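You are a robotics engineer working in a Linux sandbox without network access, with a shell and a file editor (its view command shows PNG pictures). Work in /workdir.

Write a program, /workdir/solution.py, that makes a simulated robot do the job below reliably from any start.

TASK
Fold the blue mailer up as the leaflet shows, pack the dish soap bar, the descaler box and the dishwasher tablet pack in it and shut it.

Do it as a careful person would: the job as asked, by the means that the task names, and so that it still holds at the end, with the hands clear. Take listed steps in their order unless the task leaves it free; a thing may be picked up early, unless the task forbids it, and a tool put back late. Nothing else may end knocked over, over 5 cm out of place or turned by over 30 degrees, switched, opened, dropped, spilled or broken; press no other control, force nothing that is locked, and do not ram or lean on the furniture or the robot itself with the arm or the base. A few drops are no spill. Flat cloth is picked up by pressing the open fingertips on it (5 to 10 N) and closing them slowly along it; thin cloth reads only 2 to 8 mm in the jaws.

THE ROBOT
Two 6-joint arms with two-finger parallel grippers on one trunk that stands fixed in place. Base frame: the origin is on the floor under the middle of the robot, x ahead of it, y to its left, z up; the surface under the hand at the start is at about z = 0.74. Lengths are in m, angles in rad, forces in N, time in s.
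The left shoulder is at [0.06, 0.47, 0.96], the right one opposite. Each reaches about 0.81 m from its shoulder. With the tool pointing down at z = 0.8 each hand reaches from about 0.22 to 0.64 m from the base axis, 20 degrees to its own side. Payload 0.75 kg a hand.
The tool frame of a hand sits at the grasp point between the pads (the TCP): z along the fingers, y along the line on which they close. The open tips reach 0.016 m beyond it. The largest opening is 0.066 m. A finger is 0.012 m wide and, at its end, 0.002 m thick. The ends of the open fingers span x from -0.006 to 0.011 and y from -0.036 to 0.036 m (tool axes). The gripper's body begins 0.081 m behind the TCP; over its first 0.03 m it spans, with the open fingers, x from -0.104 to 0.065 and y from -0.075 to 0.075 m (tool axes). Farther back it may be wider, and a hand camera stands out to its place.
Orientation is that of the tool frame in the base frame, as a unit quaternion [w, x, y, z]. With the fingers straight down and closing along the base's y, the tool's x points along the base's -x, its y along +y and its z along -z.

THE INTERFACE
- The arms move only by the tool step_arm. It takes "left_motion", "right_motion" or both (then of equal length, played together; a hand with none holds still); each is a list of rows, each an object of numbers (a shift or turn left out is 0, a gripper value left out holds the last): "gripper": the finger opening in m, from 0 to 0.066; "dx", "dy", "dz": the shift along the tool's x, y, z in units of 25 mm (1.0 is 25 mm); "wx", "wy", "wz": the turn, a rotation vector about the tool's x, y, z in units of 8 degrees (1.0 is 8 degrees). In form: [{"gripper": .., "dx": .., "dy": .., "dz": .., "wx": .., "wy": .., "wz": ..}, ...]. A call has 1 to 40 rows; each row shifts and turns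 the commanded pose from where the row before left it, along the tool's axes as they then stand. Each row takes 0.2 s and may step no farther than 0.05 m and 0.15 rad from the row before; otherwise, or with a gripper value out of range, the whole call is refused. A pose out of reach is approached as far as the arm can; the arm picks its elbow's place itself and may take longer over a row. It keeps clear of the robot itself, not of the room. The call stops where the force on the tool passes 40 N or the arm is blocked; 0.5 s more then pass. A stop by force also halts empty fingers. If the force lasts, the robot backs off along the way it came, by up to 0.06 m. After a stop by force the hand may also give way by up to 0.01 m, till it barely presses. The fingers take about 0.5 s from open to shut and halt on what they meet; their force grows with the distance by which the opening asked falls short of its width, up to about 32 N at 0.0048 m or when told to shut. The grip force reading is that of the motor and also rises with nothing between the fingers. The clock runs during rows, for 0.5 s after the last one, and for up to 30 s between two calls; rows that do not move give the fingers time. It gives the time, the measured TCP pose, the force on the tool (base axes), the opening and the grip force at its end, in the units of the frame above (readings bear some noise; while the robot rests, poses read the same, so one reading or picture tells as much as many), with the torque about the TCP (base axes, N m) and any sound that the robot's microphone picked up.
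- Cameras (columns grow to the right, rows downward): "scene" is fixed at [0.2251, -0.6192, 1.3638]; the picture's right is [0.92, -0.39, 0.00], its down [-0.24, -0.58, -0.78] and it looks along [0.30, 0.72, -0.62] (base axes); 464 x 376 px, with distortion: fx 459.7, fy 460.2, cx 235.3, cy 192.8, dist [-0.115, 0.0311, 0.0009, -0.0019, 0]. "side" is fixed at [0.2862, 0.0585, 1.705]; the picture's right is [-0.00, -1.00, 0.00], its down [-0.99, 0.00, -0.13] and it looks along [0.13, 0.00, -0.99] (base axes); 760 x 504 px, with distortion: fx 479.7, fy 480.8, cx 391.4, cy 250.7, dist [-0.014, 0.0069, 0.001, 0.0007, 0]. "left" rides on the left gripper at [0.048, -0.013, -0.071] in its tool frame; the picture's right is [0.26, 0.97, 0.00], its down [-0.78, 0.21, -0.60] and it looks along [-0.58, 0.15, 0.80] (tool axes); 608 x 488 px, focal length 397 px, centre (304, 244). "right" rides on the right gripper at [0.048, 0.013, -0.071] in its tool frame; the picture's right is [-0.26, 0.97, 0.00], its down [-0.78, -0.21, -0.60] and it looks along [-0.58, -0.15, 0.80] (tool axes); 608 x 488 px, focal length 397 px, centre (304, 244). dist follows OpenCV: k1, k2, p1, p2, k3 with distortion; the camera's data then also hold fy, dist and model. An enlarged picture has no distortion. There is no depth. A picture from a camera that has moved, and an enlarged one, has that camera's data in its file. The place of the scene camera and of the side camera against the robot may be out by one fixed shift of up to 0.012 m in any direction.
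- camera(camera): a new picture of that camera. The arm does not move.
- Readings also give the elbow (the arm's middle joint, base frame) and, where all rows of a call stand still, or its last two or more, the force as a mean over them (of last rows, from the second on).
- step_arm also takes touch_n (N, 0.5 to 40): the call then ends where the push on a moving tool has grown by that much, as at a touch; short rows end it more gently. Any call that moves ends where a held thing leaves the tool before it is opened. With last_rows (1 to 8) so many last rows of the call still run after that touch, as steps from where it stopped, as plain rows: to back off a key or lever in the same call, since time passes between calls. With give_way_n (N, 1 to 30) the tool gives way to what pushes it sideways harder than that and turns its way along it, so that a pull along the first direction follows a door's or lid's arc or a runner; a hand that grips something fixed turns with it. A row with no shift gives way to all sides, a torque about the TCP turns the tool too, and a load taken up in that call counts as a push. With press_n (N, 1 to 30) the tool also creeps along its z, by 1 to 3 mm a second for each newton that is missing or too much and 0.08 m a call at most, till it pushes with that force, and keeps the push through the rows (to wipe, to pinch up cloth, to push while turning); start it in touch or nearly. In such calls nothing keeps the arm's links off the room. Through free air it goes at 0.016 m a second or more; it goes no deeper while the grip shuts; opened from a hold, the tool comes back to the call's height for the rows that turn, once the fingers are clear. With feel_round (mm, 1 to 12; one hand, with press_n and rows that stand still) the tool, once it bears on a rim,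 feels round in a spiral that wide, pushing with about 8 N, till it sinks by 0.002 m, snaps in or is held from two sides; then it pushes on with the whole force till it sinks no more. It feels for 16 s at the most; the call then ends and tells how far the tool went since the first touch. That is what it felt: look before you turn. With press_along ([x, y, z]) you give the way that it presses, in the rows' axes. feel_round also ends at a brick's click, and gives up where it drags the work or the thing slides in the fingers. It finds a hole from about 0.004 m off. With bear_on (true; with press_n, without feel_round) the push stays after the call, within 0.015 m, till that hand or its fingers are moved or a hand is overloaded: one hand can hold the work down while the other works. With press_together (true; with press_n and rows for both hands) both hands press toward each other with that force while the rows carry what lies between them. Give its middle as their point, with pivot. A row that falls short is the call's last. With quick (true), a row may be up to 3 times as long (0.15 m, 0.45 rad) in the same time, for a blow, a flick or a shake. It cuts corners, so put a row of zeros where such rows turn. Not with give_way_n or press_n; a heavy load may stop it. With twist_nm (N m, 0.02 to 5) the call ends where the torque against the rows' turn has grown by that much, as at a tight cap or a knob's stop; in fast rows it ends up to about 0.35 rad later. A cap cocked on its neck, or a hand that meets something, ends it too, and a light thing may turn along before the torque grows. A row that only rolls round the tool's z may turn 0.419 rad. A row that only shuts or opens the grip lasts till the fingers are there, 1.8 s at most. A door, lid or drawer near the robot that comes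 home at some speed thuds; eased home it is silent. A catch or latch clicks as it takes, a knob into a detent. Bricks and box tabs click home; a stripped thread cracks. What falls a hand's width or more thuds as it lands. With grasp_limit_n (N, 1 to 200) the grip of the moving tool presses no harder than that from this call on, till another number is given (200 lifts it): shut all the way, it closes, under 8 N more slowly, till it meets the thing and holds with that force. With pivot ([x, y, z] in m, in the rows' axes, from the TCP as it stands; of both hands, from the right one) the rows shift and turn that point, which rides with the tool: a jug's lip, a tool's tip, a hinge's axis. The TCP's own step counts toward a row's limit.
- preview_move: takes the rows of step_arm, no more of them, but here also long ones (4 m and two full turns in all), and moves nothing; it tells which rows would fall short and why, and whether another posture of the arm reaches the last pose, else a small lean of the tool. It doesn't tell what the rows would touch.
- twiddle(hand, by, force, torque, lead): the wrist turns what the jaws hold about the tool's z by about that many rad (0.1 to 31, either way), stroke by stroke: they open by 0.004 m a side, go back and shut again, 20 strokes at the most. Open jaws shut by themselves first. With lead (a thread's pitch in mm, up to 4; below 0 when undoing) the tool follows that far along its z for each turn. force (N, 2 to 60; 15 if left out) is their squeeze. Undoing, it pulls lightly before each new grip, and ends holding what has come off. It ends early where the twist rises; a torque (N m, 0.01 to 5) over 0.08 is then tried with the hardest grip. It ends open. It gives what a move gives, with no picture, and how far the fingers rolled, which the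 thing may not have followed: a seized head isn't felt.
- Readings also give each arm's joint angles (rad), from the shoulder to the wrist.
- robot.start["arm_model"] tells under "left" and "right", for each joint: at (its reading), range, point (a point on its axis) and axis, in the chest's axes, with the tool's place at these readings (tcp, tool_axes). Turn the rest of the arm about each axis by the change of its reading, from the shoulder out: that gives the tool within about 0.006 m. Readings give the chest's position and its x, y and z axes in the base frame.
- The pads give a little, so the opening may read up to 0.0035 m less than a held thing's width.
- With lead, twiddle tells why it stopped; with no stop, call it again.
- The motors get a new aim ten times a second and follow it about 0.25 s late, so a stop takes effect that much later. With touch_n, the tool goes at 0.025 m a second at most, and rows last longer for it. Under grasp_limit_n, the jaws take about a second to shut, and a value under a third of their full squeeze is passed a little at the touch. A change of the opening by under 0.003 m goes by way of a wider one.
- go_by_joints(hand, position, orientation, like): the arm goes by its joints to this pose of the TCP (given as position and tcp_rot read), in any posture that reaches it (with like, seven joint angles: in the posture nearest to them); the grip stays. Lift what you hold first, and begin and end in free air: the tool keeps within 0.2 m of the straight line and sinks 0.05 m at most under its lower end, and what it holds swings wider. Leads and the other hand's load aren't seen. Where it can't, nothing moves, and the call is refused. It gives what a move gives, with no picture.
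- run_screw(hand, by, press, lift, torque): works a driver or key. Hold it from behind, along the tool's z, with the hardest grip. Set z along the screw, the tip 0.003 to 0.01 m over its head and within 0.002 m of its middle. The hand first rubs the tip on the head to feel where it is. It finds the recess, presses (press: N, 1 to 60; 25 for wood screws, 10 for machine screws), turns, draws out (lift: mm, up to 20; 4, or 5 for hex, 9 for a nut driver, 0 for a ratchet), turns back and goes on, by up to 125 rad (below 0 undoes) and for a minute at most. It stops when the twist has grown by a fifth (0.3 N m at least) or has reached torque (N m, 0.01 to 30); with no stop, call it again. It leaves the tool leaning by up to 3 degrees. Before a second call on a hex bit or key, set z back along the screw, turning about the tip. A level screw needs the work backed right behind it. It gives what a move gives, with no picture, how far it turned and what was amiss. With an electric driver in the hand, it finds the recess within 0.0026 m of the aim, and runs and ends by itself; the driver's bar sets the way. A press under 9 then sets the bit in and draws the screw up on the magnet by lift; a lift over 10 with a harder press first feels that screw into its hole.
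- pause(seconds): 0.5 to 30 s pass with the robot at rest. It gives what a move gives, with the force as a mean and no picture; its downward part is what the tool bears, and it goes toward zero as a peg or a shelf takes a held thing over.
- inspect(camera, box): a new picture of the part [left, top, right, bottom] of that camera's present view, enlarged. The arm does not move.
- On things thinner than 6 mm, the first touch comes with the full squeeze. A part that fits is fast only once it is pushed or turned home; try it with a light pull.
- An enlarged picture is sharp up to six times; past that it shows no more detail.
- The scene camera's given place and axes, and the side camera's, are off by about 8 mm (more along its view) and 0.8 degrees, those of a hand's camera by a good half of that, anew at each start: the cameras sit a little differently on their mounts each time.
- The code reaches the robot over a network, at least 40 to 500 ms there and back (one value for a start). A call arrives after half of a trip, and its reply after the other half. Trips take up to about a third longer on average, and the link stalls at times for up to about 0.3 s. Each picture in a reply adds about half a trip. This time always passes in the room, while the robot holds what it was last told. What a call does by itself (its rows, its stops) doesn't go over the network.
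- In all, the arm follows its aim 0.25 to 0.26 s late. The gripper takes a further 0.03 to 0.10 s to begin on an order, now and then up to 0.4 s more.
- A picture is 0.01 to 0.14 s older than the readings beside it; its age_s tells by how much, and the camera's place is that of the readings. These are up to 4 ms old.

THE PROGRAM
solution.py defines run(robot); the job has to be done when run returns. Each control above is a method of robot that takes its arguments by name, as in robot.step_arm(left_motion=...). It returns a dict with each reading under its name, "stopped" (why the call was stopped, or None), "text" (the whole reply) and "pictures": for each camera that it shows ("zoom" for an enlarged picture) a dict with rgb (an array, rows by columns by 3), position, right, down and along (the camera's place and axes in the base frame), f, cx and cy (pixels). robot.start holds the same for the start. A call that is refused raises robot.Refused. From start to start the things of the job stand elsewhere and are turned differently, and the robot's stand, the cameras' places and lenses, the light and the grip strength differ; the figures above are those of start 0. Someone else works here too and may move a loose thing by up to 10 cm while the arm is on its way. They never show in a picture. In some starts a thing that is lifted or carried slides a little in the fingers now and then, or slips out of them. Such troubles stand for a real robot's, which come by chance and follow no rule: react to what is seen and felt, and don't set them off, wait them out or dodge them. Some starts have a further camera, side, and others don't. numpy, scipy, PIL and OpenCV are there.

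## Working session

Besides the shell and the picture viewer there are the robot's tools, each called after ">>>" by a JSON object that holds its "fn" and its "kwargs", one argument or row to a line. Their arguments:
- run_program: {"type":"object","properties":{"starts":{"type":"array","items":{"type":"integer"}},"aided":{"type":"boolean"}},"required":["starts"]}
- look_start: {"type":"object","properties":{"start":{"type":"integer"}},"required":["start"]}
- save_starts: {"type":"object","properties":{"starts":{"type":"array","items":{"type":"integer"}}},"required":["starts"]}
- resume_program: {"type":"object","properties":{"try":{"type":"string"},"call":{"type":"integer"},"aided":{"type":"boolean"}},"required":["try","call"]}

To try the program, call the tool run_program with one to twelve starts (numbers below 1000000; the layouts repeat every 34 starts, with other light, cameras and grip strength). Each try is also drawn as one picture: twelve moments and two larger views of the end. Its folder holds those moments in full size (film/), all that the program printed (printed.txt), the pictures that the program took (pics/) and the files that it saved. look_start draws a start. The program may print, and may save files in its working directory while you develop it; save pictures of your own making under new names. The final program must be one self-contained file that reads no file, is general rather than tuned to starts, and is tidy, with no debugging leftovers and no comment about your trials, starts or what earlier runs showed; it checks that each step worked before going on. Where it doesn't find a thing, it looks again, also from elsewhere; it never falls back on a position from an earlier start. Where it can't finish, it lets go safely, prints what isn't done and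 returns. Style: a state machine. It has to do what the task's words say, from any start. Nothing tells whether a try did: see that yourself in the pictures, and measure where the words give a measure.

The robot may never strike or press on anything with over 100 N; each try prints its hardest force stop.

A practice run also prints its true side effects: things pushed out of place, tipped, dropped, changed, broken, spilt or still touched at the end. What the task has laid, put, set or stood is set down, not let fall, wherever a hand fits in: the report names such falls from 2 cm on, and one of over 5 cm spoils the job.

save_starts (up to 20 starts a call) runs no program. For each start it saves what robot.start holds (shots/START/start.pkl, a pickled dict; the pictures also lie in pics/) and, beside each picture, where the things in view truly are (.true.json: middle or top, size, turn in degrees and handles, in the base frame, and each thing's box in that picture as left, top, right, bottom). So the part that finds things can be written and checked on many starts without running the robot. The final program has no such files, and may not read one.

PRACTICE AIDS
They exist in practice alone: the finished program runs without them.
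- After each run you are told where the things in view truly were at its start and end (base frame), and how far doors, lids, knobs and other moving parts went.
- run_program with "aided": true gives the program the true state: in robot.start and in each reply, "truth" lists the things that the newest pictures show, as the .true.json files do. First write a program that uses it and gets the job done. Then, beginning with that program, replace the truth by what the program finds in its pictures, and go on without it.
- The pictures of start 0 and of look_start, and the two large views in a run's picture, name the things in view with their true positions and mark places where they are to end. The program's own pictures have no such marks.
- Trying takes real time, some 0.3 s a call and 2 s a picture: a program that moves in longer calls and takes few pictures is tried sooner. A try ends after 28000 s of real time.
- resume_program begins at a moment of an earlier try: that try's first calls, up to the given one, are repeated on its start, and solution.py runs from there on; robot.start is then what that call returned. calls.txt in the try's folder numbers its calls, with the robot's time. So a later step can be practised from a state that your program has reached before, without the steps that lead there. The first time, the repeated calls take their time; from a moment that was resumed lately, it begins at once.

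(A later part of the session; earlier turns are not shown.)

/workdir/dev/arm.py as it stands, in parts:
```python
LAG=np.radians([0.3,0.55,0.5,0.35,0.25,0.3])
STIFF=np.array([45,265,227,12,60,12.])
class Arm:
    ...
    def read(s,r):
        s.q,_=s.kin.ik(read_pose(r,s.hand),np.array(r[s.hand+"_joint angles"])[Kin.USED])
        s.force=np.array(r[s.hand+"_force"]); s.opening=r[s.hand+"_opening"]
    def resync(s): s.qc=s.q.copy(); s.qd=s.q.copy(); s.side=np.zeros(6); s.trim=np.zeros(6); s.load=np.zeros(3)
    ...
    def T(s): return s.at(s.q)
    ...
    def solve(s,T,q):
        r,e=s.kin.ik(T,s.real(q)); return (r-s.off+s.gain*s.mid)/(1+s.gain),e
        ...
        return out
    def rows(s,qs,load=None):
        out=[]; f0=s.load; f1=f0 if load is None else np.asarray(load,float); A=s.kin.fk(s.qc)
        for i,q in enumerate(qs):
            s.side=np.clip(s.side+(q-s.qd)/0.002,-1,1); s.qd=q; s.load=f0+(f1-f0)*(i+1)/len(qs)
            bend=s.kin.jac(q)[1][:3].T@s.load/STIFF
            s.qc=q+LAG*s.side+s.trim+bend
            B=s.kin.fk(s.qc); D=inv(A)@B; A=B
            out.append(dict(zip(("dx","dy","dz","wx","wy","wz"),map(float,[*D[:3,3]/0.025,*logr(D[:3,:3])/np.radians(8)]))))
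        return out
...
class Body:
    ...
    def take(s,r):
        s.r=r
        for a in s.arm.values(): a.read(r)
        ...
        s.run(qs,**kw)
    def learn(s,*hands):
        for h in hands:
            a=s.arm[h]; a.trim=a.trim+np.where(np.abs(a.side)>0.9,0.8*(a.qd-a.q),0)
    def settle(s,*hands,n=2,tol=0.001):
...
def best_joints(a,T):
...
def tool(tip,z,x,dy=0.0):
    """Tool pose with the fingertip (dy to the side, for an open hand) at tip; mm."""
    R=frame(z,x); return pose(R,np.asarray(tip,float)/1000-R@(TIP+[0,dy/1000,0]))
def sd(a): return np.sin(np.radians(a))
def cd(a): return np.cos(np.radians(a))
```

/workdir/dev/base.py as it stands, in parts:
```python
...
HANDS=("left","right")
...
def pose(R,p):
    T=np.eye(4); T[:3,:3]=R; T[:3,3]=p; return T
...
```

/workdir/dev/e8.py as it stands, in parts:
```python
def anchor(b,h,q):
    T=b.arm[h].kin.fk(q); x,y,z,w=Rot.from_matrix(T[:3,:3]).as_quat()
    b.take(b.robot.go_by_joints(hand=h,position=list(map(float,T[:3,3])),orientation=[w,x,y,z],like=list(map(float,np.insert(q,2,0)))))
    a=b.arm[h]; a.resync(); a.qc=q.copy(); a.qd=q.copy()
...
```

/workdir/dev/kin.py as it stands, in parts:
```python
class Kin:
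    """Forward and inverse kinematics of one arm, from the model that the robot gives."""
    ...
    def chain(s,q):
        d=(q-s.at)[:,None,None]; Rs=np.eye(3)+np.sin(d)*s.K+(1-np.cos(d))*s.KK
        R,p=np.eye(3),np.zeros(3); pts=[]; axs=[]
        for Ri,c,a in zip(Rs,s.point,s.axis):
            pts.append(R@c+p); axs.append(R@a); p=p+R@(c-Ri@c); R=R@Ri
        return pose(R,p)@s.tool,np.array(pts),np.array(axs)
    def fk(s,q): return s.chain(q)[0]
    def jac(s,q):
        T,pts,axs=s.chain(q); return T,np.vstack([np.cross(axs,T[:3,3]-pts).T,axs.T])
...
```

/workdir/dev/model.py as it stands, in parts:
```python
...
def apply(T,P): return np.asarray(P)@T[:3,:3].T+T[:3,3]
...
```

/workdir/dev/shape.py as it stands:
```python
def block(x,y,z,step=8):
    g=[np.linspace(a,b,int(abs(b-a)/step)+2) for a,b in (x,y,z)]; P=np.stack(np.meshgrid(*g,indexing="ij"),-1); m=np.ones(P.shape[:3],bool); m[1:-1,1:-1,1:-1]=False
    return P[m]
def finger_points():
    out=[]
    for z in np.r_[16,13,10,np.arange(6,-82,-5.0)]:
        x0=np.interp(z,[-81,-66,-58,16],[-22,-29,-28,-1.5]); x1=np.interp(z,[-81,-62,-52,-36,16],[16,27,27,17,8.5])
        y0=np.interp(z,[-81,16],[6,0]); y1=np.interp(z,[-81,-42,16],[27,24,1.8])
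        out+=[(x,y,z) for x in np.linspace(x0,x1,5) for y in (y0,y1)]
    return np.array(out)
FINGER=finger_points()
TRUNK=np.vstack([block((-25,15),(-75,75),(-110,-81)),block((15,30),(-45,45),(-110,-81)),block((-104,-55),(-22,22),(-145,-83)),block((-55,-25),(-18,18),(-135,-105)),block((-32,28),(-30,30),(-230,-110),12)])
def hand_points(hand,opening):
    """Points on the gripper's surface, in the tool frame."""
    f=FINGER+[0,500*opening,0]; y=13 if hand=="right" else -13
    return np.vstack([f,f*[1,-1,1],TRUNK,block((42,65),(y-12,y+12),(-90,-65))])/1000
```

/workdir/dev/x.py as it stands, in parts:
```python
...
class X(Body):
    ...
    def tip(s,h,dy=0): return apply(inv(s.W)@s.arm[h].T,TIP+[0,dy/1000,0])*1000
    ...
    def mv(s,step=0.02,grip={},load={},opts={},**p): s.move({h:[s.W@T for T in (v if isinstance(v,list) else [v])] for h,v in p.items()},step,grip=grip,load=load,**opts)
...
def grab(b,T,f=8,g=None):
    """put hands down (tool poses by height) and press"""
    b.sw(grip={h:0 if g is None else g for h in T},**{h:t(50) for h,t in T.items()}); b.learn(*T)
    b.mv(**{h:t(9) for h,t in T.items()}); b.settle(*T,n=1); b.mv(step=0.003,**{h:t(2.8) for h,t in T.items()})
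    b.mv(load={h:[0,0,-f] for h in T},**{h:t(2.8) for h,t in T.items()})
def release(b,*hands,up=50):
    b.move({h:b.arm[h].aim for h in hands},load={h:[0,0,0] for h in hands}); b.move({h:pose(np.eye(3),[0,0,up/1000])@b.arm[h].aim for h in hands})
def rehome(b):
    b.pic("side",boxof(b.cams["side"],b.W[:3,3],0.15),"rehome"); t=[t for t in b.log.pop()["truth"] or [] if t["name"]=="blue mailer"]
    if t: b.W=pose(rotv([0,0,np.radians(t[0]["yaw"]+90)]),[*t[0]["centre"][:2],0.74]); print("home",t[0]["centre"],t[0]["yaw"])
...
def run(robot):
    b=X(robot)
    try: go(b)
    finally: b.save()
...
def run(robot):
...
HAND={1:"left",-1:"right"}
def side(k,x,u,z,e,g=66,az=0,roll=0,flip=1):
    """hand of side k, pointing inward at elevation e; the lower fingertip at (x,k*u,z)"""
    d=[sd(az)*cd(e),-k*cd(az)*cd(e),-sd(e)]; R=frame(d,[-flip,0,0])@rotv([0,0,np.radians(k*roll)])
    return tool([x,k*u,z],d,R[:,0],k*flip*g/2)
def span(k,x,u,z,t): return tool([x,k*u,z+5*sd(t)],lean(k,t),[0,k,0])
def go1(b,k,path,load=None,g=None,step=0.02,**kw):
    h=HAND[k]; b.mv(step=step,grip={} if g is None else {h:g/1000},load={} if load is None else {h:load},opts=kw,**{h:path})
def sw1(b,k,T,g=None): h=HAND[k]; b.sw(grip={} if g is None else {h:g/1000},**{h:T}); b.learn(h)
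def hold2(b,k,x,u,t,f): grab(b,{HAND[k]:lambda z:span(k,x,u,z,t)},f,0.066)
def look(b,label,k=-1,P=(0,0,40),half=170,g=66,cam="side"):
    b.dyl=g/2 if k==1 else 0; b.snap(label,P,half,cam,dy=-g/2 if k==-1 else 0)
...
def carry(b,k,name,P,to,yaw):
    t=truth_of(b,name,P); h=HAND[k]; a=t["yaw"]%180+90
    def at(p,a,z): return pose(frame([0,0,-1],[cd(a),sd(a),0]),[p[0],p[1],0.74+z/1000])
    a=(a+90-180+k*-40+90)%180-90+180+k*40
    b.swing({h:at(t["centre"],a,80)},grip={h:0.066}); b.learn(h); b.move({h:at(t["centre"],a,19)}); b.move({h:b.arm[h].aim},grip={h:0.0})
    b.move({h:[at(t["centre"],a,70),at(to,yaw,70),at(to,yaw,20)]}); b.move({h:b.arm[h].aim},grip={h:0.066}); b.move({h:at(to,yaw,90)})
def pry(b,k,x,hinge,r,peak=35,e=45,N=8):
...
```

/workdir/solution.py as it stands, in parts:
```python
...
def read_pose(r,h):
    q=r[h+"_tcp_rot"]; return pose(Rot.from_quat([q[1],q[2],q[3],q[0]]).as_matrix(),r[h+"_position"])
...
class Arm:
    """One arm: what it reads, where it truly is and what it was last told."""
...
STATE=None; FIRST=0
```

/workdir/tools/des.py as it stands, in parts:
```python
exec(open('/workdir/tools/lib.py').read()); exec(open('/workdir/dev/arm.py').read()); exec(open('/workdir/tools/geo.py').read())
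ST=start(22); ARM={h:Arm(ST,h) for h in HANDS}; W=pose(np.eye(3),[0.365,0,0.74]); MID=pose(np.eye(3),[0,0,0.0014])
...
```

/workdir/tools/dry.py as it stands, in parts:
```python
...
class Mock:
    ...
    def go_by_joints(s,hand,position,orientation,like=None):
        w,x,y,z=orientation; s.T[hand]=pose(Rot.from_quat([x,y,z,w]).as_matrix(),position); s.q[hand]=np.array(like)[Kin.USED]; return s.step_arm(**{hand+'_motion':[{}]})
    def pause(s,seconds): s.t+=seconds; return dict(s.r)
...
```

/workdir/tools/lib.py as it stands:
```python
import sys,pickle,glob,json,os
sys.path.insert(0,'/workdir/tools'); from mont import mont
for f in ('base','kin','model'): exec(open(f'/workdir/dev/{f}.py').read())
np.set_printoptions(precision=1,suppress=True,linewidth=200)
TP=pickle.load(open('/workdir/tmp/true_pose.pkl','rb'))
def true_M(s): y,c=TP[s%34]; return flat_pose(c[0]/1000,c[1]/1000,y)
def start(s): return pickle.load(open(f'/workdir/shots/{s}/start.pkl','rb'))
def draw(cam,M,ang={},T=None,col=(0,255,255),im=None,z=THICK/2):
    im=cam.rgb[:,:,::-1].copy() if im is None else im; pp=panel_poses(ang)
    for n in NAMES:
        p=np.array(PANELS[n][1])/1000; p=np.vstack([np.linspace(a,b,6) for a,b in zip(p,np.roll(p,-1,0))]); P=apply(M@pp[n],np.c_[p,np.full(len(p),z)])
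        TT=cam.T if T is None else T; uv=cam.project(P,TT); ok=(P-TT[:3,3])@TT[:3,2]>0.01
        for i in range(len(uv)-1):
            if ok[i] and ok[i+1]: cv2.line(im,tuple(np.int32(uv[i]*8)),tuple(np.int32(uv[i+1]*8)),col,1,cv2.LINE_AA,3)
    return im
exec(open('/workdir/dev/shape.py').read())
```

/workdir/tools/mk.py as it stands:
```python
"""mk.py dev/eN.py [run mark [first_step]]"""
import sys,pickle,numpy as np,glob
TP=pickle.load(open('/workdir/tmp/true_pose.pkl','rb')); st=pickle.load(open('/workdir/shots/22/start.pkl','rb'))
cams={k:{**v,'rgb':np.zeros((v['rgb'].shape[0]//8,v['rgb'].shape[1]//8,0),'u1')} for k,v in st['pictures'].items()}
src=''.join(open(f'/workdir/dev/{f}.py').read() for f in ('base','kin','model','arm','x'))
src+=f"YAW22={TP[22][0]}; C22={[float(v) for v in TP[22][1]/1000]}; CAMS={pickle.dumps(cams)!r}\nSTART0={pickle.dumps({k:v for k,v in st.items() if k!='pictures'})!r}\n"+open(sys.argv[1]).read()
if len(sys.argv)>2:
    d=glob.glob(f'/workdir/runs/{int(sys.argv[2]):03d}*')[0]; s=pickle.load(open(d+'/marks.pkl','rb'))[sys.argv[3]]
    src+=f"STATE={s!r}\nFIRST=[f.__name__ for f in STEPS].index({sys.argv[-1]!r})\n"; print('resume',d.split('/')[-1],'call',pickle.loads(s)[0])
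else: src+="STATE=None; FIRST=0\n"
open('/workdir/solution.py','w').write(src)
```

```bash
cd /workdir; cat > tmp/an8.py <<'E'
exec(open('/workdir/tools/lib.py').read())
np.set_printoptions(precision=2,suppress=True,linewidth=200)
for s in (22,12):
    st=start(s); D=pickle.load(open(f'runs/020_start{s}/id.pkl','rb'))
    for h in HANDS:
        K=Kin(st,h); print(s,h)
        for c in range(8):
            m=np.array([D[4*c+j][h][0] for j in range(4)]); e=np.degrees([D[4*c+j][h][2]-D[4*c+j][h][1] for j in range(4)])
            q=np.degrees(D[4*c][h][1])
            print(q.round().astype(int),'ctr',((e[0]+e[1])/2),'half',((e[0]-e[1])/2*m[0]), 'ctr2',(e[2]+e[3])/2, 'half2',((e[2]-e[3])/2*m[2]*np.sign(1)))
E
python3 tmp/an8.py
```

```text
22 left
[53 29 83  0 66 50] ctr [ 0.09 -1.12 -0.66  0.08  0.2  -0.02] half [ 0.13  0.54  0.47  0.11 -0.01  0.35] ctr2 [ 0.01 -1.19 -0.37  0.01 -0.24 -0.01] half2 [0.23 0.66 0.51 0.08 0.38 0.43]
[ 42  10 129  88  35 -30] ctr [ 0.19 -0.83 -0.43  0.43 -0.14 -0.17] half [ 0.42  0.57  0.57 -0.22  0.3   0.64] ctr2 [ 0.12 -0.93 -0.51 -0.21 -0.07  0.48] half2 [0.29 0.47 0.33 0.   0.11 0.58]
[ 26  42  83  66  56 -12] ctr [ 0.02 -1.36 -0.47  0.33  0.06  0.09] half [0.09 0.81 0.63 0.33 0.12 0.06] ctr2 [ 0.07 -1.27 -0.55  0.29  0.1  -0.15] half2 [0.21 0.65 0.32 0.17 0.08 0.38]
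[38 47 52  8 77 34] ctr [-0.02 -1.13 -1.08 -0.01  0.33  0.14] half [0.   0.83 0.6  0.23 0.33 0.4 ] ctr2 [ 0.12 -1.3  -0.6  -0.07 -0.11 -0.02] half2 [0.2  0.62 0.82 0.18 0.3  0.33]
[ 25   8 124  57  48 168] ctr [ 0.   -0.58 -0.92 -0.04  0.22  0.19] half [0.34 0.49 0.65 0.14 0.2  0.17] ctr2 [ 0.08 -0.66 -0.85 -0.01  0.35  0.44] half2 [0.43 0.42 0.41 0.45 0.18 0.6 ]
[ 45  20 104  28  39 -63] ctr [ 0.01 -1.   -0.73  0.22  0.21 -0.  ] half [0.19 0.73 0.44 0.25 0.09 0.15] ctr2 [ 0.11 -1.03 -0.72  0.09  0.09  0.11] half2 [ 0.27  0.74  0.74  0.27 -0.07 -0.11]
[  54   17  100    7   48 -131] ctr [ 0.19 -0.8  -0.68  0.26 -0.1   0.17] half [0.25 0.46 0.68 0.18 0.15 0.25] ctr2 [ 0.08 -1.1  -0.39  0.18 -0.18  0.27] half2 [ 0.33  0.76  0.64  0.28 -0.07  0.19]
[ 24  25 110  96  64 -41] ctr [ 0.07 -1.09 -0.42  0.47  0.15  0.06] half [0.19 0.64 0.6  0.1  0.01 0.47] ctr2 [ 0.15 -1.25 -0.46  0.09 -0.    0.26] half2 [0.32 0.77 0.55 0.26 0.27 0.37]
22 right
[52 29 84  2 66 52] ctr [-0.03 -0.99 -0.82  0.1   0.15 -0.01] half [0.15 0.86 0.37 0.06 0.01 0.46] ctr2 [ 0.14 -1.42 -0.1   0.02 -0.48  0.18] half2 [0.29 0.86 0.8  0.21 0.38 0.12]
[ 41  10 129  90  35 -28] ctr [-0.15 -0.91 -0.25  0.24  0.22 -0.19] half [ 0.2   0.79  0.35  0.16 -0.06  0.44] ctr2 [-0.15 -0.74 -0.48  0.08  0.32 -0.07] half2 [0.54 0.63 0.7  0.5  0.45 0.04]
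[ 25  41  84  68  56 -11] ctr [ 0.05 -1.25 -0.43  0.41 -0.07 -0.15] half [ 0.22  0.76  0.45 -0.07  0.21  0.49] ctr2 [-0.01 -1.19 -0.59  0.38 -0.04 -0.04] half2 [ 0.41  0.65  0.18  0.5   0.24 -0.13]
[37 47 52 10 78 36] ctr [-0.   -1.37 -0.65  0.02  0.01  0.17] half [-0.01  0.85  0.49  0.12  0.07  0.32] ctr2 [-0.   -1.39 -0.32  0.13 -0.38 -0.11] half2 [0.26 0.82 0.41 0.03 0.1  0.35]
[ 24   8 124  58  48 170] ctr [ 0.04 -0.55 -0.58  0.44  0.05 -0.33] half [0.31 0.54 0.19 0.48 0.3  0.78] ctr2 [-0.09 -0.55 -0.5   0.47  0.18 -0.44] half2 [0.43 0.46 0.5  0.29 0.14 0.29]
[ 44  20 104  29  39 -61] ctr [-0.17 -0.71 -0.75  0.29 -0.   -0.42] half [0.37 0.8  0.19 0.32 0.46 0.03] ctr2 [ 0.14 -0.94 -0.36 -0.04 -0.35  0.22] half2 [0.46 0.65 0.55 0.25 0.26 0.3 ]
[  54   17  101   10   48 -129] ctr [ 0.07 -0.67 -0.78 -0.15 -0.03  0.19] half [0.31 0.69 0.51 0.13 0.2  0.37] ctr2 [ 0.06 -0.9  -0.33  0.1  -0.36  0.04] half2 [0.37 0.48 0.31 0.35 0.36 0.08]
[ 23  25 111  98  63 -39] ctr [-0.08 -1.07 -0.38  0.3   0.29 -0.09] half [0.29 0.53 0.66 0.03 0.13 0.22] ctr2 [ 0.03 -0.99 -0.33  0.43  0.14 -0.36] half2 [ 0.37  0.64  0.28 -0.07  0.18  0.53]
12 left
[53 29 83  0 66 50] ctr [-0.01 -1.19 -0.47  0.03  0.05 -0.04] half [0.23 0.65 0.58 0.42 0.14 0.19] ctr2 [-0.08 -1.15 -0.61  0.01 -0.05 -0.1 ] half2 [0.1  0.94 0.83 0.26 0.43 0.13]
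[ 42  10 129  88  35 -29] ctr [-0.09 -0.83 -0.44  0.18  0.27  0.18] half [ 0.4   0.51  0.29  0.34  0.24 -0.38] ctr2 [-0.01 -0.78 -0.58 -0.08  0.09  0.01] half2 [ 0.18  0.59  0.4  -0.08  0.09  0.33]
[ 25  41  83  66  57 -12] ctr [ 0.13 -1.19 -0.58  0.36 -0.08 -0.03] half [ 0.15  0.76  0.54 -0.02  0.22  0.48] ctr2 [ 0.11 -1.26 -0.72  0.18  0.    0.31] half2 [0.16 0.82 0.48 0.31 0.34 0.27]
[38 47 52  8 78 35] ctr [-0.03 -1.11 -1.43  0.05  0.56 -0.02] half [-0.05  0.79  0.2   0.21 -0.08  0.54] ctr2 [ 0.09 -0.99 -1.31 -0.09  0.28  0.06] half2 [ 0.23  0.84  0.43  0.21 -0.1   0.27]
[ 25   8 123  57  48 168] ctr [ 0.07 -0.9  -0.43  0.07  0.07  0.24] half [0.26 0.68 0.37 0.31 0.32 0.53] ctr2 [ 0.   -0.62 -0.81  0.1   0.22  0.27] half2 [0.31 0.6  0.45 0.02 0.13 0.18]
[ 44  20 104  28  39 -64] ctr [ 0.18 -1.28 -0.3  -0.19 -0.09  0.45] half [ 0.35  0.66  0.65 -0.06  0.17  0.45] ctr2 [ 0.04 -1.03 -0.61  0.12  0.11  0.05] half2 [ 0.24  0.61  0.36 -0.05  0.08  0.41]
[  54   17  100    7   48 -130] ctr [ 0.07 -0.74 -0.8   0.15  0.04  0.07] half [0.22 0.76 0.41 0.13 0.24 0.43] ctr2 [ 0.1  -0.91 -0.8  -0.03  0.15  0.22] half2 [0.3  0.74 0.5  0.26 0.14 0.34]
[ 24  25 111  96  64 -41] ctr [ 0.26 -0.96 -0.76  0.45 -0.01  0.2 ] half [0.22 0.78 0.35 0.22 0.26 0.24] ctr2 [ 0.21 -1.02 -0.65  0.43  0.12 -0.04] half2 [0.18 0.77 0.55 0.15 0.13 0.33]
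12 right
[52 29 84  2 66 52] ctr [-0.   -0.89 -0.93 -0.07  0.25  0.02] half [0.27 0.75 0.31 0.18 0.01 0.23] ctr2 [-0.04 -1.15 -0.57 -0.04 -0.01 -0.13] half2 [0.22 0.73 0.47 0.22 0.18 0.24]
[ 42   9 130  90  35 -27] ctr [-0.04 -0.47 -0.6   0.51  0.26 -0.55] half [0.36 0.57 0.44 0.04 0.36 0.46] ctr2 [ 0.01 -0.75 -0.53 -0.14  0.19  0.13] half2 [0.41 0.71 0.6  0.32 0.3  0.2 ]
[ 25  41  84  67  56 -11] ctr [ 0.2  -1.28 -0.21  0.69 -0.21 -0.3 ] half [0.15 0.94 0.17 0.04 0.33 0.63] ctr2 [ 0.06 -1.25 -0.54  0.33 -0.1   0.05] half2 [ 0.16  0.78  0.54 -0.1   0.24  0.64]
[37 47 52 10 77 36] ctr [-0.03 -1.7  -0.16  0.1  -0.23 -0.12] half [-0.09  0.98  0.75  0.13  0.43  0.6 ] ctr2 [ 0.07 -1.49 -0.55  0.05  0.04  0.08] half2 [0.29 0.76 0.52 0.15 0.17 0.22]
[ 24   8 124  58  48 170] ctr [-0.05 -0.73 -0.55  0.26  0.05 -0.03] half [0.15 0.67 0.35 0.26 0.04 0.39] ctr2 [-0.02 -0.67 -0.3   0.65 -0.17 -0.37] half2 [ 0.22  0.46  0.36 -0.12  0.07  0.06]
[ 44  20 104  29  39 -61] ctr [ 0.08 -0.87 -0.21  0.45 -0.52 -0.27] half [0.2  0.69 0.49 0.3  0.07 0.14] ctr2 [-0.07 -0.83 -0.34  0.31 -0.25 -0.32] half2 [ 0.34  0.69  0.59  0.31 -0.04  0.15]
[  54   17  101    9   47 -128] ctr [-0.03 -1.07 -0.51  0.17  0.02 -0.27] half [ 0.26  0.45  0.83  0.19 -0.13  0.3 ] ctr2 [-0.01 -0.94 -0.38  0.28 -0.16 -0.1 ] half2 [ 0.39  0.69  0.63  0.23 -0.13  0.18]
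[ 23  25 111  98  63 -39] ctr [ 0.15 -0.78 -0.49  0.69  0.27 -0.49] half [0.26 0.62 0.35 0.37 0.17 0.1 ] ctr2 [-0.02 -0.93 -0.36  0.46  0.2  -0.2 ] half2 [ 0.27  0.77  0.44 -0.09  0.22  0.62]
```

```bash
cd /workdir; cat > tmp/an8.py <<'E'
exec(open('/workdir/tools/lib.py').read())
np.set_printoptions(precision=2,suppress=True,linewidth=200)
R=[]
for s in (22,12):
    st=start(s); D=pickle.load(open(f'runs/020_start{s}/id.pkl','rb'))
    for h in HANDS:
        K=Kin(st,h)
        for d in D:
            m,q,qc,qr,f,mo=d[h]; T,pts,axs=K.chain(qc); J=K.jac(qc)[1]
            lev=np.array([[np.cross(axs[j],p-pts[j])[2]*(j<=lim) for p,lim in ((pts[2],1),(pts[4],2),(T[:3,3],5),(apply(T,[-0.05,0,-0.12]),5))] for j in range(6)])
            R.append(dict(s=s,h=h,m=m,q=q,qc=qc,qr=qr,J=J,lev=lev,f=f,mo=mo,K=K))
print('q-qr',np.degrees([r['q']-r['qr'] for r in R]).std(0),np.degrees([r['q']-r['qr'] for r in R]).mean(0))
print('pos',np.std([r['J'][:3]@(r['q']-r['qr']) for r in R],0)*1000,'rot',np.degrees(np.std([r['J'][3:]@(r['q']-r['qr']) for r in R],0)))
for key in ('q','qr'):
    res=np.zeros((len(R),6))
    for j in range(6):
        y=np.degrees([r['qc'][j]-r[key][j] for r in R]); L=np.array([r['lev'][j] for r in R]); m=np.array([r['m'][j] for r in R])
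        A=np.c_[L,m]; c=np.linalg.solve(A.T@A+1e-3*np.eye(5),A.T@y); g=np.abs(L@c[:4]); A=np.c_[L,m,m*g,np.ones(len(y))]; c=np.linalg.solve(A.T@A+1e-3*np.eye(7),A.T@y); res[:,j]=y-A@c
        print(key,j,c,'sd %.3f'%res[:,j].std(),'per arm half',np.array([(res[i:i+32,j]*m[i:i+32]).mean() for i in range(0,128,32)]),'ctr',np.array([res[i:i+32,j].mean() for i in range(0,128,32)]))
    P=np.array([r['J'][:3]@np.radians(e) for r,e in zip(R,res)])*1000; print('tip sd',P.std(0),np.abs(P).max(0))
E
python3 tmp/an8.py
```

```text
q-qr [0.05 0.05 0.08 0.09 0.08 0.1 ] [-0.    0.    0.01  0.01 -0.01 -0.01]
pos [0.29 0.25 0.38] rot [0.07 0.07 0.06]
q 0 [0.   0.   0.   0.   0.25 0.   0.04] sd 0.151 per arm half [-0.01  0.06 -0.04 -0.01] ctr [ 0.04 -0.05  0.03 -0.02]
q 1 [ 1.52  0.42 -0.3   1.32  0.33  0.38 -0.11] sd 0.175 per arm half [-0.05  0.    0.03  0.02] ctr [-0.04  0.02  0.01  0.01]
q 2 [ 0.    2.67 -1.92 -0.47  0.28  0.39 -0.61] sd 0.285 per arm half [ 0.07 -0.05 -0.02  0.  ] ctr [-0.05  0.08 -0.14  0.11]
q 3 [ 0.    0.    2.74  0.7   0.17 -0.04 -0.01] sd 0.235 per arm half [ 0.    0.03 -0.01 -0.02] ctr [-0.05  0.01 -0.07  0.11]
q 4 [0.   0.   1.15 0.24 0.15 0.28 0.  ] sd 0.245 per arm half [-0.02  0.04  0.   -0.03] ctr [ 0.03 -0.05  0.08 -0.05]
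q 5 [ 0.    0.   -0.07  1.02  0.26  2.15  0.  ] sd 0.304 per arm half [ 0.02 -0.02 -0.01  0.01] ctr [ 0.13 -0.08  0.12 -0.17]
tip sd [0.94 1.01 0.97] [2.59 3.8  3.54]
qr 0 [0.   0.   0.   0.   0.26 0.   0.03] sd 0.164 per arm half [-0.01  0.06 -0.03 -0.01] ctr [ 0.07 -0.07  0.05 -0.04]
qr 1 [ 0.93  0.6  -0.29  1.54  0.32  0.38 -0.02] sd 0.174 per arm half [-0.06  0.    0.04  0.01] ctr [-0.01  0.01  0.01 -0.01]
qr 2 [ 0.    2.43 -1.9  -0.53  0.32  0.3  -0.68] sd 0.295 per arm half [ 0.07 -0.03 -0.03 -0.02] ctr [-0.07  0.09 -0.18  0.15]
qr 3 [ 0.    0.    2.43  0.8   0.18 -0.02  0.01] sd 0.214 per arm half [-0.    0.01  0.01 -0.01] ctr [-0.05 -0.   -0.07  0.12]
qr 4 [ 0.    0.    1.2   0.53  0.13  0.43 -0.01] sd 0.230 per arm half [-0.02  0.05 -0.01 -0.02] ctr [-0.   -0.04  0.08 -0.04]
qr 5 [ 0.    0.   -0.14  0.97  0.28  1.63 -0.01] sd 0.293 per arm half [ 0.   -0.01 -0.01  0.02] ctr [ 0.13 -0.07  0.14 -0.2 ]
tip sd [1.03 1.07 1.05] [2.98 3.8  3.61]
```

```bash
cd /workdir; cat >> tmp/an8.py <<'E'
print('---')
from scipy.optimize import least_squares
def model(p,r):
    m=np.array([p[0],p[1],0,1.0]); tau=r['lev']@m; sag=np.r_[0,p[2:7]]*tau; return sag+r['m']*(p[7:13]+p[13]*np.abs(sag))
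def rs(p):
    o=[]
    for r in R:
        e=np.radians(np.degrees(r['qc']-(r['q']+r['qr'])/2)-model(p,r)); c=r['J']@e; o+=[*c[:3]*1000,*np.degrees(c[3:])/0.3]
    return np.array(o)
sol=least_squares(rs,np.r_[1,0.5,1,1,2,2,2,[0.25]*6,0.3],loss='soft_l1'); print(sol.x); o=rs(sol.x).reshape(-1,6); print(o.std(0),np.abs(o).max(0))
for i in range(0,128,32): print(o[i:i+32].mean(0),o[i:i+32].std(0))
print(np.round(o[:32,:3],1).T)
F=np.array([r['f'] for r in R]); print('force sd',F.std(0),F.mean(0))
tq=np.array([r['J'].T@np.r_[r['f'],r['mo']] for r in R]); 
for j in range(6):
    A=np.array([[r['m'][j],1,np.degrees(r['qc']-r['qr'])[j]-model(sol.x,{**r,'m':0*r['m']})[j]] for r in R]); c=np.linalg.lstsq(A,tq[:,j],rcond=None)[0]; print(j,c,(tq[:,j]-A@c).std(),tq[:,j].std())
E
python3 tmp/an8.py | sed -n '/---/,$p'
```

```text
---
[ 0.6   1.12  1.    0.98  4.33  0.7  -1.97  0.25  0.27  0.24  0.05  0.11  0.3   0.41]
[0.96 1.07 1.05 0.55 0.54 0.47] [3.   3.47 3.01 1.61 1.43 1.28]
[-0.44 -0.71  0.31 -0.2   0.19 -0.09] [0.92 0.86 0.98 0.35 0.53 0.49]
[-0.12 -0.04 -0.48  0.26  0.04  0.01] [1.13 0.91 0.85 0.51 0.58 0.56]
[-0.1  -0.76  0.6  -0.22  0.11 -0.06] [0.81 1.21 0.88 0.53 0.59 0.37]
[-0.38  0.09 -0.4   0.33  0.1   0.08] [0.91 0.96 1.03 0.55 0.44 0.42]
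[[-0.5 -2.3  0.1 -1.4  0.1 -1.6 -0.3 -0.4  0.3 -1.7 -0.1 -1.7  1.3 -0.7 -0.1 -1.4  0.4  1.9  1.1 -0.7 -0.4  0.2  0.3 -0.6 -0.1 -1.5 -0.3 -0.8  0.1 -0.9 -0.8 -1.5]
 [ 0.1 -1.3 -0.3  0.3 -0.4 -1.   0.1 -1.   0.8 -1.6 -0.7 -0.9  1.6 -2.1 -0.7 -1.2  0.1 -1.7 -0.8 -1.8 -0.2 -0.9 -2.  -0.  -2.6 -0.8 -0.2 -0.2 -1.2 -0.3 -0.8 -1.2]
 [ 1.9 -2.4 -1.6 -0.4  0.4 -0.2  1.1  0.6  0.6  0.4 -0.1  0.1  0.1 -0.3 -1.3 -0.6  0.4  1.1  0.7  1.8  0.6  0.3  1.7  0.1 -0.9 -0.1  0.1  0.6  0.9  1.   1.4  1.9]]
force sd [2.41 1.95 1.32] [ 0.18 -0.15 -0.41]
0 [-0.   -0.03 -0.56] 0.3467536462910671 0.38721957226582654
1 [-0.52  0.19  0.13] 0.42233532448076916 0.5976887313354186
2 [-0.64  0.07 -0.22] 0.3905838197834813 0.8429468704801802
3 [-0.01 -0.01 -0.1 ] 0.18416881633371104 0.18704726082332707
4 [-0.04 -0.06  0.31] 0.5506987304891675 0.5559788335744271
5 [-0.04  0.   -0.  ] 0.028168079847604107 0.0523061741039242
```

```bash
cd /workdir; python3 - <<'E'
import re
s=open('dev/arm.py').read()
s=s.replace("LAG=np.radians([0.3,0.55,0.5,0.35,0.25,0.3])","LAG=np.radians([0.25,0.27,0.24,0.12,0.15,0.3]); SAG=np.radians([0,1.0,0.98,3.5,0.7,0])")
s=s.replace("""            bend=s.kin.jac(q)[1][:3].T@s.load/STIFF
            s.qc=q+LAG*s.side+s.trim+bend
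""","""            s.qc=s.order(q)
""")
s=s.replace("    def rows(s,qs,load=None):","""    def order(s,q):
        T,pts,axs=s.kin.chain(q); lever=lambda p:np.cross(axs,p-pts)
        weight=0.6*lever(pts[2])[:,2]*(np.arange(6)<2)+1.12*lever(pts[4])[:,2]*(np.arange(6)<3)+lever(apply(T,[-0.05,0,-0.12]))[:,2]
        give=SAG*weight+lever(T[:3,3])@s.load/STIFF
        return q+give+s.side*(LAG+0.41*np.abs(SAG*weight)*(np.arange(6)<3))+s.trim
    def rows(s,qs,load=None):""")
s=s.replace("0.8*(a.qd-a.q)","0.5*(a.qd-a.q)")
s=s.replace("    def learn(s,*hands):","""    def anchor(s,h,q):
        a=s.arm[h]; a.resync(); qc=a.order(q); T=a.kin.fk(qc); x,y,z,w=Rot.from_matrix(T[:3,:3]).as_quat()
        s.take(s.robot.go_by_joints(hand=h,position=list(map(float,T[:3,3])),orientation=[w,x,y,z],like=list(map(float,np.insert(qc,2,0)))))
        a.qc=qc; a.qd=q.copy()
    def learn(s,*hands):""")
open('dev/arm.py','w').write(s)
E
ls dev; cat dev/e4.py dev/e7.py; grep -l "def drag" dev/*; cat tools/geo.py
```

```text
arm.py
base.py
e1.py
e2.py
e3.py
e4.py
e5.py
e6.py
e7.py
e8.py
kin.py
model.py
shape.py
x.py
def drag(b): pass
def pf(x,z,t=8,y=-25): return tool([x,y,z],[sd(t),0.25,-cd(t)],[0,-1,0],33)
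def arc(a,r,t=8): return pf(-44.5-r*cd(a),1.4+r*sd(a)-0.4,t,np.interp(a,[40,90],[-25,-40]))
def hold(b):
    b.sw(right=pf(-118,50),grip={"right":0.066}); b.learn("right")
    grab(b,{"left":lambda z:tool([5,0,z],[-0.35,-0.6,-0.75],[-1,0,0])},14)
    b.mv(right=pf(-114,8)); b.settle("right")
def front(b):
    b.mv(right=[pf(-112,0.5),pf(-107,0.5)],step=0.003); b.mv(right=[pf(-107,0.5)]*2,load={"right":[7,0,0]}); b.snap("push",dy=33)
    b.mv(right=[arc(u,61.5) for u in (5,10,15,20,25,30,35,40)],load={"right":[5,0,3]}); b.snap("at40",dy=33)
    b.mv(right=[arc(u,58) for u in (45,50,55,60)],load={"right":[2,0,1]}); b.snap("at60",dy=33)
    b.mv(right=[arc(u,56) for u in (50,40,30,20,10)],load={"right":[0,0,0]}); b.snap("off",dy=33)
def over(b):
    release(b,"left",up=10); b.mv(left=tool([20,55,20],lean(1,45),[-1,0,0]));  grab(b,{"left":lambda z:tool([30,50,z],lean(1,45),[-1,0,0])},12)
    a0=10
    for a in (90,120,140,160):
        b.mv(right=[arc(u,54) for u in np.arange(a0,a+1,10)],step=0.006,load={"right":[2*sd(a),0,2*cd(a)]}); b.snap(f"at{a}",dy=33)
        a0=a*0.5-15; b.mv(right=[arc(u,54) for u in np.arange(a,a0-1,-10)],step=0.01,load={"right":[0,0,0]}); b.snap("off",dy=33)
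    b.take(b.robot.pause(seconds=10)); b.snap("later")
STEPS=[drag,hold,front,over]
def ang(b,name,P):
    for cam in ("side","scene"):
        b.pic(cam,boxof(b.cams[cam],apply(b.W,np.array(P)/1000),0.06)); T=b.log[-1]["truth"] or []
        t=[t["now"] for t in T if t["name"]=="blue mailer "+name]
        if t: return t[0]
    return -99
def test(b):
    k=-1;x=-72;u=120; a=b.arm["right"]; tip=lambda:b.tip("right",-33)
    for e in (33,45,60,75):
        go1(b,k,side(k,x,u+7,15,e)); go1(b,k,side(k,x,u+6,6,e)); b.settle("right")
        for D,N in ((0,4),(3,4),(3,7)):
            go1(b,k,[side(k,x,u+5,3,e),side(k,x,u+3,0.7,e)],step=0.003); go1(b,k,side(k,x,u+3,0.7,e),load=[0,0,-D]); p0=tip()
            go1(b,k,[side(k,x,u-1,0.7,e)]*2,load=[0,N,-D]); p1=tip(); f1=a.force
            go1(b,k,[side(k,x,u-1,z,e) for z in (2,4,5.5)],load=[0,N,1]); p2=tip()
            print("e",e,"D",D,"N",N,"down",p0[1:],"push",p1[1:],f1[1:],"lift",p2[1:],a.force[1:],"ear",ang(b,"right front ear",(x,-100,0)))
            go1(b,k,side(k,x,u+6,6,e),load=[0,0,0])
            if ang(b,"right front ear",(x,-100,0))>1.5:
                go1(b,k,[side(k,x,u+6,15,e),side(k,x,u-10,15,e),side(k,x,u-10,2,e),side(k,x,u-10,15,e),side(k,x,u+6,15,e),side(k,x,u+6,6,e)]); print("flattened",ang(b,"right front ear",(x,-100,0)))
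STEPS=[test]
dev/e4.py
from scipy.spatial import cKDTree
def panel_gap(P,M,ang,names=None):
    """distance (mm) of points to each panel"""
    pp=panel_poses(ang); out={}
    for n in names or NAMES:
        Q=apply(inv(M@pp[n]),P)*1000; poly=np.array(PANELS[n][1]); a=poly; b=np.roll(poly,-1,0); d=b-a
        t=np.clip(((Q[:,None,:2]-a)*d).sum(2)/(d*d).sum(1),0,1); e=np.linalg.norm(Q[:,None,:2]-a-t[...,None]*d,axis=2).min(1)
        cross=((a[:,1]>Q[:,1:2])!=(b[:,1]>Q[:,1:2]))&(Q[:,:1]<a[:,0]+(Q[:,1:2]-a[:,1])*d[:,0]/np.where(d[:,1]==0,1e-9,d[:,1]))
        e[cross.sum(1)%2==1]=0; out[n]=np.hypot(e,np.maximum(np.abs(Q[:,2])-1.4,0)).min()
    return out
def views(M,ang,hands,size=420,span=0.42,c=(0,0,0.09)):
    """three orthographic views in the mailer frame; hands: list of (hand,T,opening)"""
    pp=panel_poses(ang); ims=[]
    for U,V in (([0,-1,0],[0,0,-1]),([1,0,0],[0,0,-1]),([0,-1,0],[-1,0,0])):
        im=np.full((size,size,3),255,'u1'); f=lambda P:np.int32((np.c_[(P-c)@U,(P-c)@V]/span+0.5)*size)
        for h,T,g in hands:
            for u in f(apply(inv(M)@T,hand_points(h,g))): cv2.circle(im,tuple(map(int,u)),1,(0,0,200) if h=='right' else (0,150,0),-1)
        for n in NAMES:
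            p=np.array(PANELS[n][1])/1000; cv2.polylines(im,[f(apply(pp[n],np.c_[p,0*p[:,0]]))],True,(200,80,0),1)
        ims.append(im)
    return np.hstack(ims)
```

```bash
cd /workdir; cat >> dev/x.py <<'E'
def holdB(x,t): return lambda z:tool([x,0,z+5*sd(t)],[sd(t),0,-cd(t)],[1,0,0])
def ready(b):
    for k in (1,-1): h=HAND[k]; b.anchor(h,best_joints(b.arm[h],b.W@span(k,0,130,120,20)))
def drag(b):
    at=lambda dx:{HAND[k]:(lambda z,k=k:span(k,dx,130,z,20)) for k in (1,-1)}
    grab(b,at(0),6,0.066); b.mv(step=0.015,**{h:t(2.8) for h,t in at(60).items()}); release(b,*HANDS,up=80); b.mv(**{h:pose(np.eye(3),[0,0.08*k,0.1])@at(60)[h](50) for k,h in HAND.items()}); rehome(b)
def park(b):
    carry(b,-1,"dishwasher tablet pack",[0.476,-0.189,0.748],[0.26,-0.30],180)
def wedge(b,k,s,r,hinge,end,peak,f,e=33,N=5):
    h=HAND[k]; at=lambda a,u:side(k,s*(45.5+r*cd(a)+4*sd(a)),u,0.5+r*sd(a),e); tip=lambda:b.tip(h,k*33)*[1,k,1]
    go1(b,k,[at(0,end-10)]); go1(b,k,[at(0,hinge+3)],step=0.01,load=[0,0,-1]); look(b,"under",k)
    go1(b,k,[at(0,hinge-1),at(0,hinge-4),at(0,hinge-5)],load=[0,-k*N,-1]); look(b,"wedged",k)
    go1(b,k,[at(2,hinge-5),at(5,hinge-6)],load=[0,-k*2,f]); look(b,"up5",k)
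    go1(b,k,[at(a,hinge-6) for a in np.arange(10,peak+1,10)],load=[-s*f*sd(peak),0,f*cd(peak)]); look(b,"heaved",k)
    go1(b,k,[at(a,hinge-6) for a in np.arange(peak-10,peak/2-15,-10)],load=[0,0,0]); go1(b,k,at(peak/2-14,end+25)); look(b,"off",k)
E
cat > dev/e9.py <<'E'
def hold(b):
    sw1(b,-1,side(-1,-72,135,60,45),66); grab(b,{"left":holdB(0,28)},18,0.066)
def ear(b):
    k=-1;x=-72; pry(b,k,x,79.9,41); arc=lambda a,r=32,d=2:side(k,x,79.9+r*cd(a)+d*sd(a),1.4+r*sd(a)-d*cd(a),45)
    go1(b,k,[arc(a) for a in range(10,176,15)],step=0.01); look(b,"175",k)
    go1(b,k,[arc(a) for a in range(160,60,-15)],step=0.015); look(b,"off",k)
    go1(b,k,[arc(a,22,3) for a in range(85,181,15)]+[arc(180,22,3)],step=0.01); go1(b,k,arc(180,22,3),load=[0,0,-12]); b.take(b.robot.pause(seconds=4)); look(b,"pressed",k)
    go1(b,k,[arc(a) for a in range(160,60,-15)],step=0.015,load=[0,0,0]); look(b,"off",k)
def rev(b):
    k=-1;x=-72; arc=lambda a,r=30,d=-3:side(k,x,79.9+r*cd(a)+d*sd(a),1.4+r*sd(a)-d*cd(a),75)
    go1(b,k,[side(k,x,110,60,60),side(k,x,70,60,75),arc(110)])
    for lo in (50,5):
        go1(b,k,[arc(a) for a in np.linspace(100,lo,7)],step=0.01); look(b,f"rev{lo}",k)
        go1(b,k,[arc(a) for a in np.linspace(lo,110,6)],step=0.015); look(b,"off",k)
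    go1(b,k,[side(k,x,70,70,75),side(k,x,140,70,45),side(k,72,140,50,45)])
def back(b):
    pry(b,-1,72,79.9,41); wedge(b,-1,1,45,79.9,121,100,4)
STEPS=[ready,drag,park,hold,ear,rev,back]
E
python3 tools/mk.py dev/e9.py && python3 tools/dry.py
```

```text
dry ok 59 calls 97 s  call 19 gap 13 plate 3 low 57
  call 20 gap 5 plate -24 low 13
  call 21 gap 5 plate -24 low 9
  call 22 gap 10 plate -24 low 4
  call 23 gap 10 plate -38 low -24
  call 24 gap 13 plate -38 low -24
  call 25 gap 13 plate -38 low -24
  call 26 gap 15 plate -38 low -24
  call 27 gap 15 plate -38 low -24
  call 28 gap 15 plate -38 low -24
  call 29 gap 3 plate -38 low -24
  call 30 gap 1 plate -38 low -24
  call 31 gap 1 plate -38 low -24
  call 32 gap 7 plate -38 low -24
  call 33 gap 1 plate -38 low -24
  call 34 gap 1 plate -38 low -24
  call 35 gap 1 plate -38 low -24
  call 36 gap 1 plate -38 low -24
  call 37 gap 0 plate -38 low -24
  call 38 gap 1 plate -38 low -24
  call 39 gap 1 plate -38 low -24
  call 40 gap 1 plate -38 low -24
  call 41 gap 1 plate -38 low -24
  call 42 gap 1 plate -38 low -24
  call 43 gap 1 plate -38 low -24
  call 44 gap 9000 plate -38 low -24
  call 45 gap 9000 plate -38 low -24
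  call 46 gap 9000 plate -38 low -24
  call 47 gap 9000 plate -38 low -24
  call 48 gap 9000 plate -38 low -24
  call 49 gap 9000 plate -38 low -24
  call 50 gap 40 plate -38 low -24
  call 51 gap 44 plate -38 low -24
  call 52 gap 9000 plate -38 low -24
  call 53 gap 9000 plate -38 low -24
  call 54 gap 9000 plate -38 low -24
  call 55 gap 9000 plate -38 low -24
  call 56 gap 9000 plate -38 low -24
  call 57 gap 38 plate -38 low -24
  call 58 gap 38 plate -38 low -24
  call 59 gap 9000 plate -38 low -24
```

```bash
cd /workdir; cat > tools/dry.py <<'E'
import sys,pickle,numpy as np,io,contextlib,os
os.chdir('/workdir/tmp')
exec(open('/workdir/solution.py').read()); exec(open('/workdir/dev/shape.py').read()); from scipy.spatial import cKDTree
TR={h:[] for h in HANDS}; ARMS={}; _o=Arm.order
def order(s,q): TR[s.hand].append(q); ARMS[s.hand]=s; return _o(s,q)
Arm.order=order
class Mock:
    class Refused(Exception): pass
    def __init__(s,n):
        s.start=pickle.load(open(f'/workdir/shots/{n}/start.pkl','rb')); s.r=dict(s.start); s.K={h:Kin(s.start,h) for h in HANDS}
        s.T={h:read_pose(s.r,h) for h in HANDS}; s.t=0; s.n=0; s.last=None
    def step_arm(s,**kw):
        s.n+=1; s.t+=0.6+0.2*max(len(v) for k,v in kw.items() if k.endswith('motion'))
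        tr={h:[s.T[h]] for h in HANDS}
        for h in HANDS:
            for row in kw.get(h+'_motion',[]):
                d=np.array([row.get(k,0) for k in ('dx','dy','dz')])*0.025; w=np.array([row.get(k,0) for k in ('wx','wy','wz')])*np.radians(8)
                assert np.linalg.norm(d)<=0.05 and np.linalg.norm(w)<=0.15,(s.n,h,d,w)
                q=TR[h].pop(0); s.T[h]=ARMS[h].at(q); T=s.K[h].fk(q)
                if abs(q[4])<0.2: print('  near singular',s.n,h,np.degrees(q).round(),file=sys.stderr)
                tr[h].append(s.T[h])
                if 'gripper' in row: s.r[h+'_opening']=row['gripper']
                x,y,z,w=Rot.from_matrix(T[:3,:3]).as_quat(); s.r[h+'_position']=T[:3,3].copy(); s.r[h+'_tcp_rot']=[w,x,y,z]; s.r[h+'_joint angles']=np.insert(q,2,0)
        gap=9;plate=9;low=9
        for i in range(1,max(map(len,tr.values()))):
            P=[apply(tr[h][min(i,len(tr[h])-1)],hand_points(h,s.r[h+'_opening'])) for h in HANDS]; A=np.vstack(P)
            gap=min(gap,cKDTree(P[0]).query(P[1],distance_upper_bound=0.05)[0].min()); plate=min(plate,np.maximum(A[:,0]-0.175,A[:,2]-0.83).min()); low=min(low,A[:,2].min()-0.74)
        if gap<0.015 or plate<0.012 or low<-0.003:
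            import traceback; print('  call',s.n,[f.name+':%d'%f.lineno for f in traceback.extract_stack()[2:4]],'gap %.0f plate %.0f low %.0f'%(gap*1e3,plate*1e3,low*1e3),file=sys.stderr)
        return dict(s.r)
    def go_by_joints(s,hand,position,orientation,like=None): return s.step_arm(**{hand+'_motion':[{}]})
    def pause(s,seconds): s.t+=seconds; return dict(s.r)
    def camera(s,camera): return {'pictures':s.start['pictures']}
    def inspect(s,camera,box): return {'pictures':{'zoom':s.start['pictures'][camera]}}
m=Mock(int(sys.argv[1]) if len(sys.argv)>1 else 22); DRY=True
if globals().get('STATE'):
    for h,a in pickle.loads(STATE)[2].items():
        m.T[h]=m.K[h].fk(a['qd']+a['off']); T=m.K[h].fk(a['qd']); x,y,z,w=Rot.from_matrix(T[:3,:3]).as_quat()
        m.r.update({h+'_opening':a['opening'],h+'_position':T[:3,3],h+'_tcp_rot':[w,x,y,z],h+'_joint angles':np.insert(a['qd'],2,0)})
o=io.StringIO()
with contextlib.redirect_stdout(o): run(m)
print(*[l for l in o.getvalue().split('\n') if l.startswith('ERR')])
print('dry ok',m.n,'calls',round(m.t),'s')
E
python3 - <<'E'
s=open('/workdir/dev/x.py').read()
s=s.replace("def rehome(b):\n","DRY=False\ndef rehome(b):\n    if DRY: b.W=pose(np.eye(3),[0.365,0.025,0.74])\n")
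open('/workdir/dev/x.py','w').write(s)
E
python3 tools/mk.py dev/e9.py && python3 tools/dry.py
```

```text
dry ok 53 calls 90 s  call 19 ['hold:389', 'grab:296'] gap 12 plate 19 low 9
  call 20 ['hold:389', 'grab:296'] gap 12 plate 19 low 3
  call 21 ['hold:389', 'grab:297'] gap 12 plate 19 low 3
  call 22 ['ear:391', 'pry:355'] gap 9 plate 19 low 3
  call 23 ['ear:391', 'pry:357'] gap 13 plate 19 low -1
  call 24 ['ear:391', 'pry:357'] gap 13 plate 19 low -1
  call 25 ['ear:391', 'pry:357'] gap 10 plate 19 low -1
  call 26 ['ear:391', 'pry:359'] gap 1 plate 19 low 3
  call 27 ['ear:391', 'pry:361'] gap 7 plate 19 low 0
  call 28 ['ear:391', 'pry:362'] gap 5 plate 19 low 0
  call 29 ['ear:392', 'go1:340'] gap 0 plate 19 low 3
  call 30 ['ear:393', 'go1:340'] gap 1 plate 19 low 3
  call 31 ['ear:394', 'go1:340'] gap 0 plate 19 low 3
  call 32 ['ear:394', 'go1:340'] gap 1 plate 19 low 3
  call 33 ['ear:395', 'go1:340'] gap 1 plate 19 low 3
  call 34 ['rev:398', 'go1:340'] gap 1 plate 19 low 3
  call 35 ['rev:400', 'go1:340'] gap 1 plate 19 low 3
  call 36 ['rev:401', 'go1:340'] gap 1 plate 19 low 3
  call 37 ['rev:400', 'go1:340'] gap 0 plate 19 low 3
  call 38 ['rev:401', 'go1:340'] gap 1 plate 19 low 3
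  call 39 ['rev:402', 'go1:340'] gap 1 plate 19 low 3
```

```bash
cd /workdir; cat > dev/e9.py <<'E'
def hold(b):
    sw1(b,-1,side(-1,-72,135,60,45),66); hold2(b,1,0,45,30,18)
def ear(b):
    k=-1;x=-72; pry(b,k,x,79.9,41); arc=lambda a,r=32,d=2:side(k,x,79.9+r*cd(a)+d*sd(a),1.4+r*sd(a)-d*cd(a),45,0)
    go1(b,k,side(k,x,135,5,45)); go1(b,k,side(k,x,135,3,45,0),g=0)
    go1(b,k,[arc(a,35) for a in (6,)]+[arc(a) for a in range(10,176,15)],step=0.01); look(b,"175",k,g=0)
    go1(b,k,[arc(a) for a in range(160,60,-15)],step=0.015); look(b,"off",k,g=0)
    go1(b,k,[arc(a,22,3) for a in range(85,181,15)]+[arc(180,22,3)],step=0.01); go1(b,k,arc(180,22,3),load=[0,0,-12]); b.take(b.robot.pause(seconds=4)); look(b,"pressed",k,g=0)
    go1(b,k,[arc(a) for a in range(160,60,-15)],step=0.015,load=[0,0,0]); look(b,"off",k,g=0)
def rev(b):
    k=-1;x=-72; arc=lambda a,r=30,d=-3:side(k,x,79.9+r*cd(a)+d*sd(a),1.4+r*sd(a)-d*cd(a),75,0)
    go1(b,k,[side(k,x,110,60,60,0),side(k,x,70,60,75,0),arc(110)])
    for lo in (50,5):
        go1(b,k,[arc(a) for a in np.linspace(100,lo,7)],step=0.01); look(b,f"rev{lo}",k,g=0)
        go1(b,k,[arc(a) for a in np.linspace(lo,110,6)],step=0.015); look(b,"off",k,g=0)
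    go1(b,k,[side(k,x,70,70,75,0),side(k,x,140,70,45),side(k,72,140,50,45)],g=66)
def back(b):
    release(b,"left",up=70); grab(b,{"left":holdB(0,28)},18,0.066)
    pry(b,-1,72,79.9,41); wedge(b,-1,1,45,79.9,121,100,4)
STEPS=[ready,drag,park,hold,ear,rev,back]
E
python3 tools/mk.py dev/e9.py && python3 tools/dry.py
```

```text
dry ok 61 calls 101 s
```

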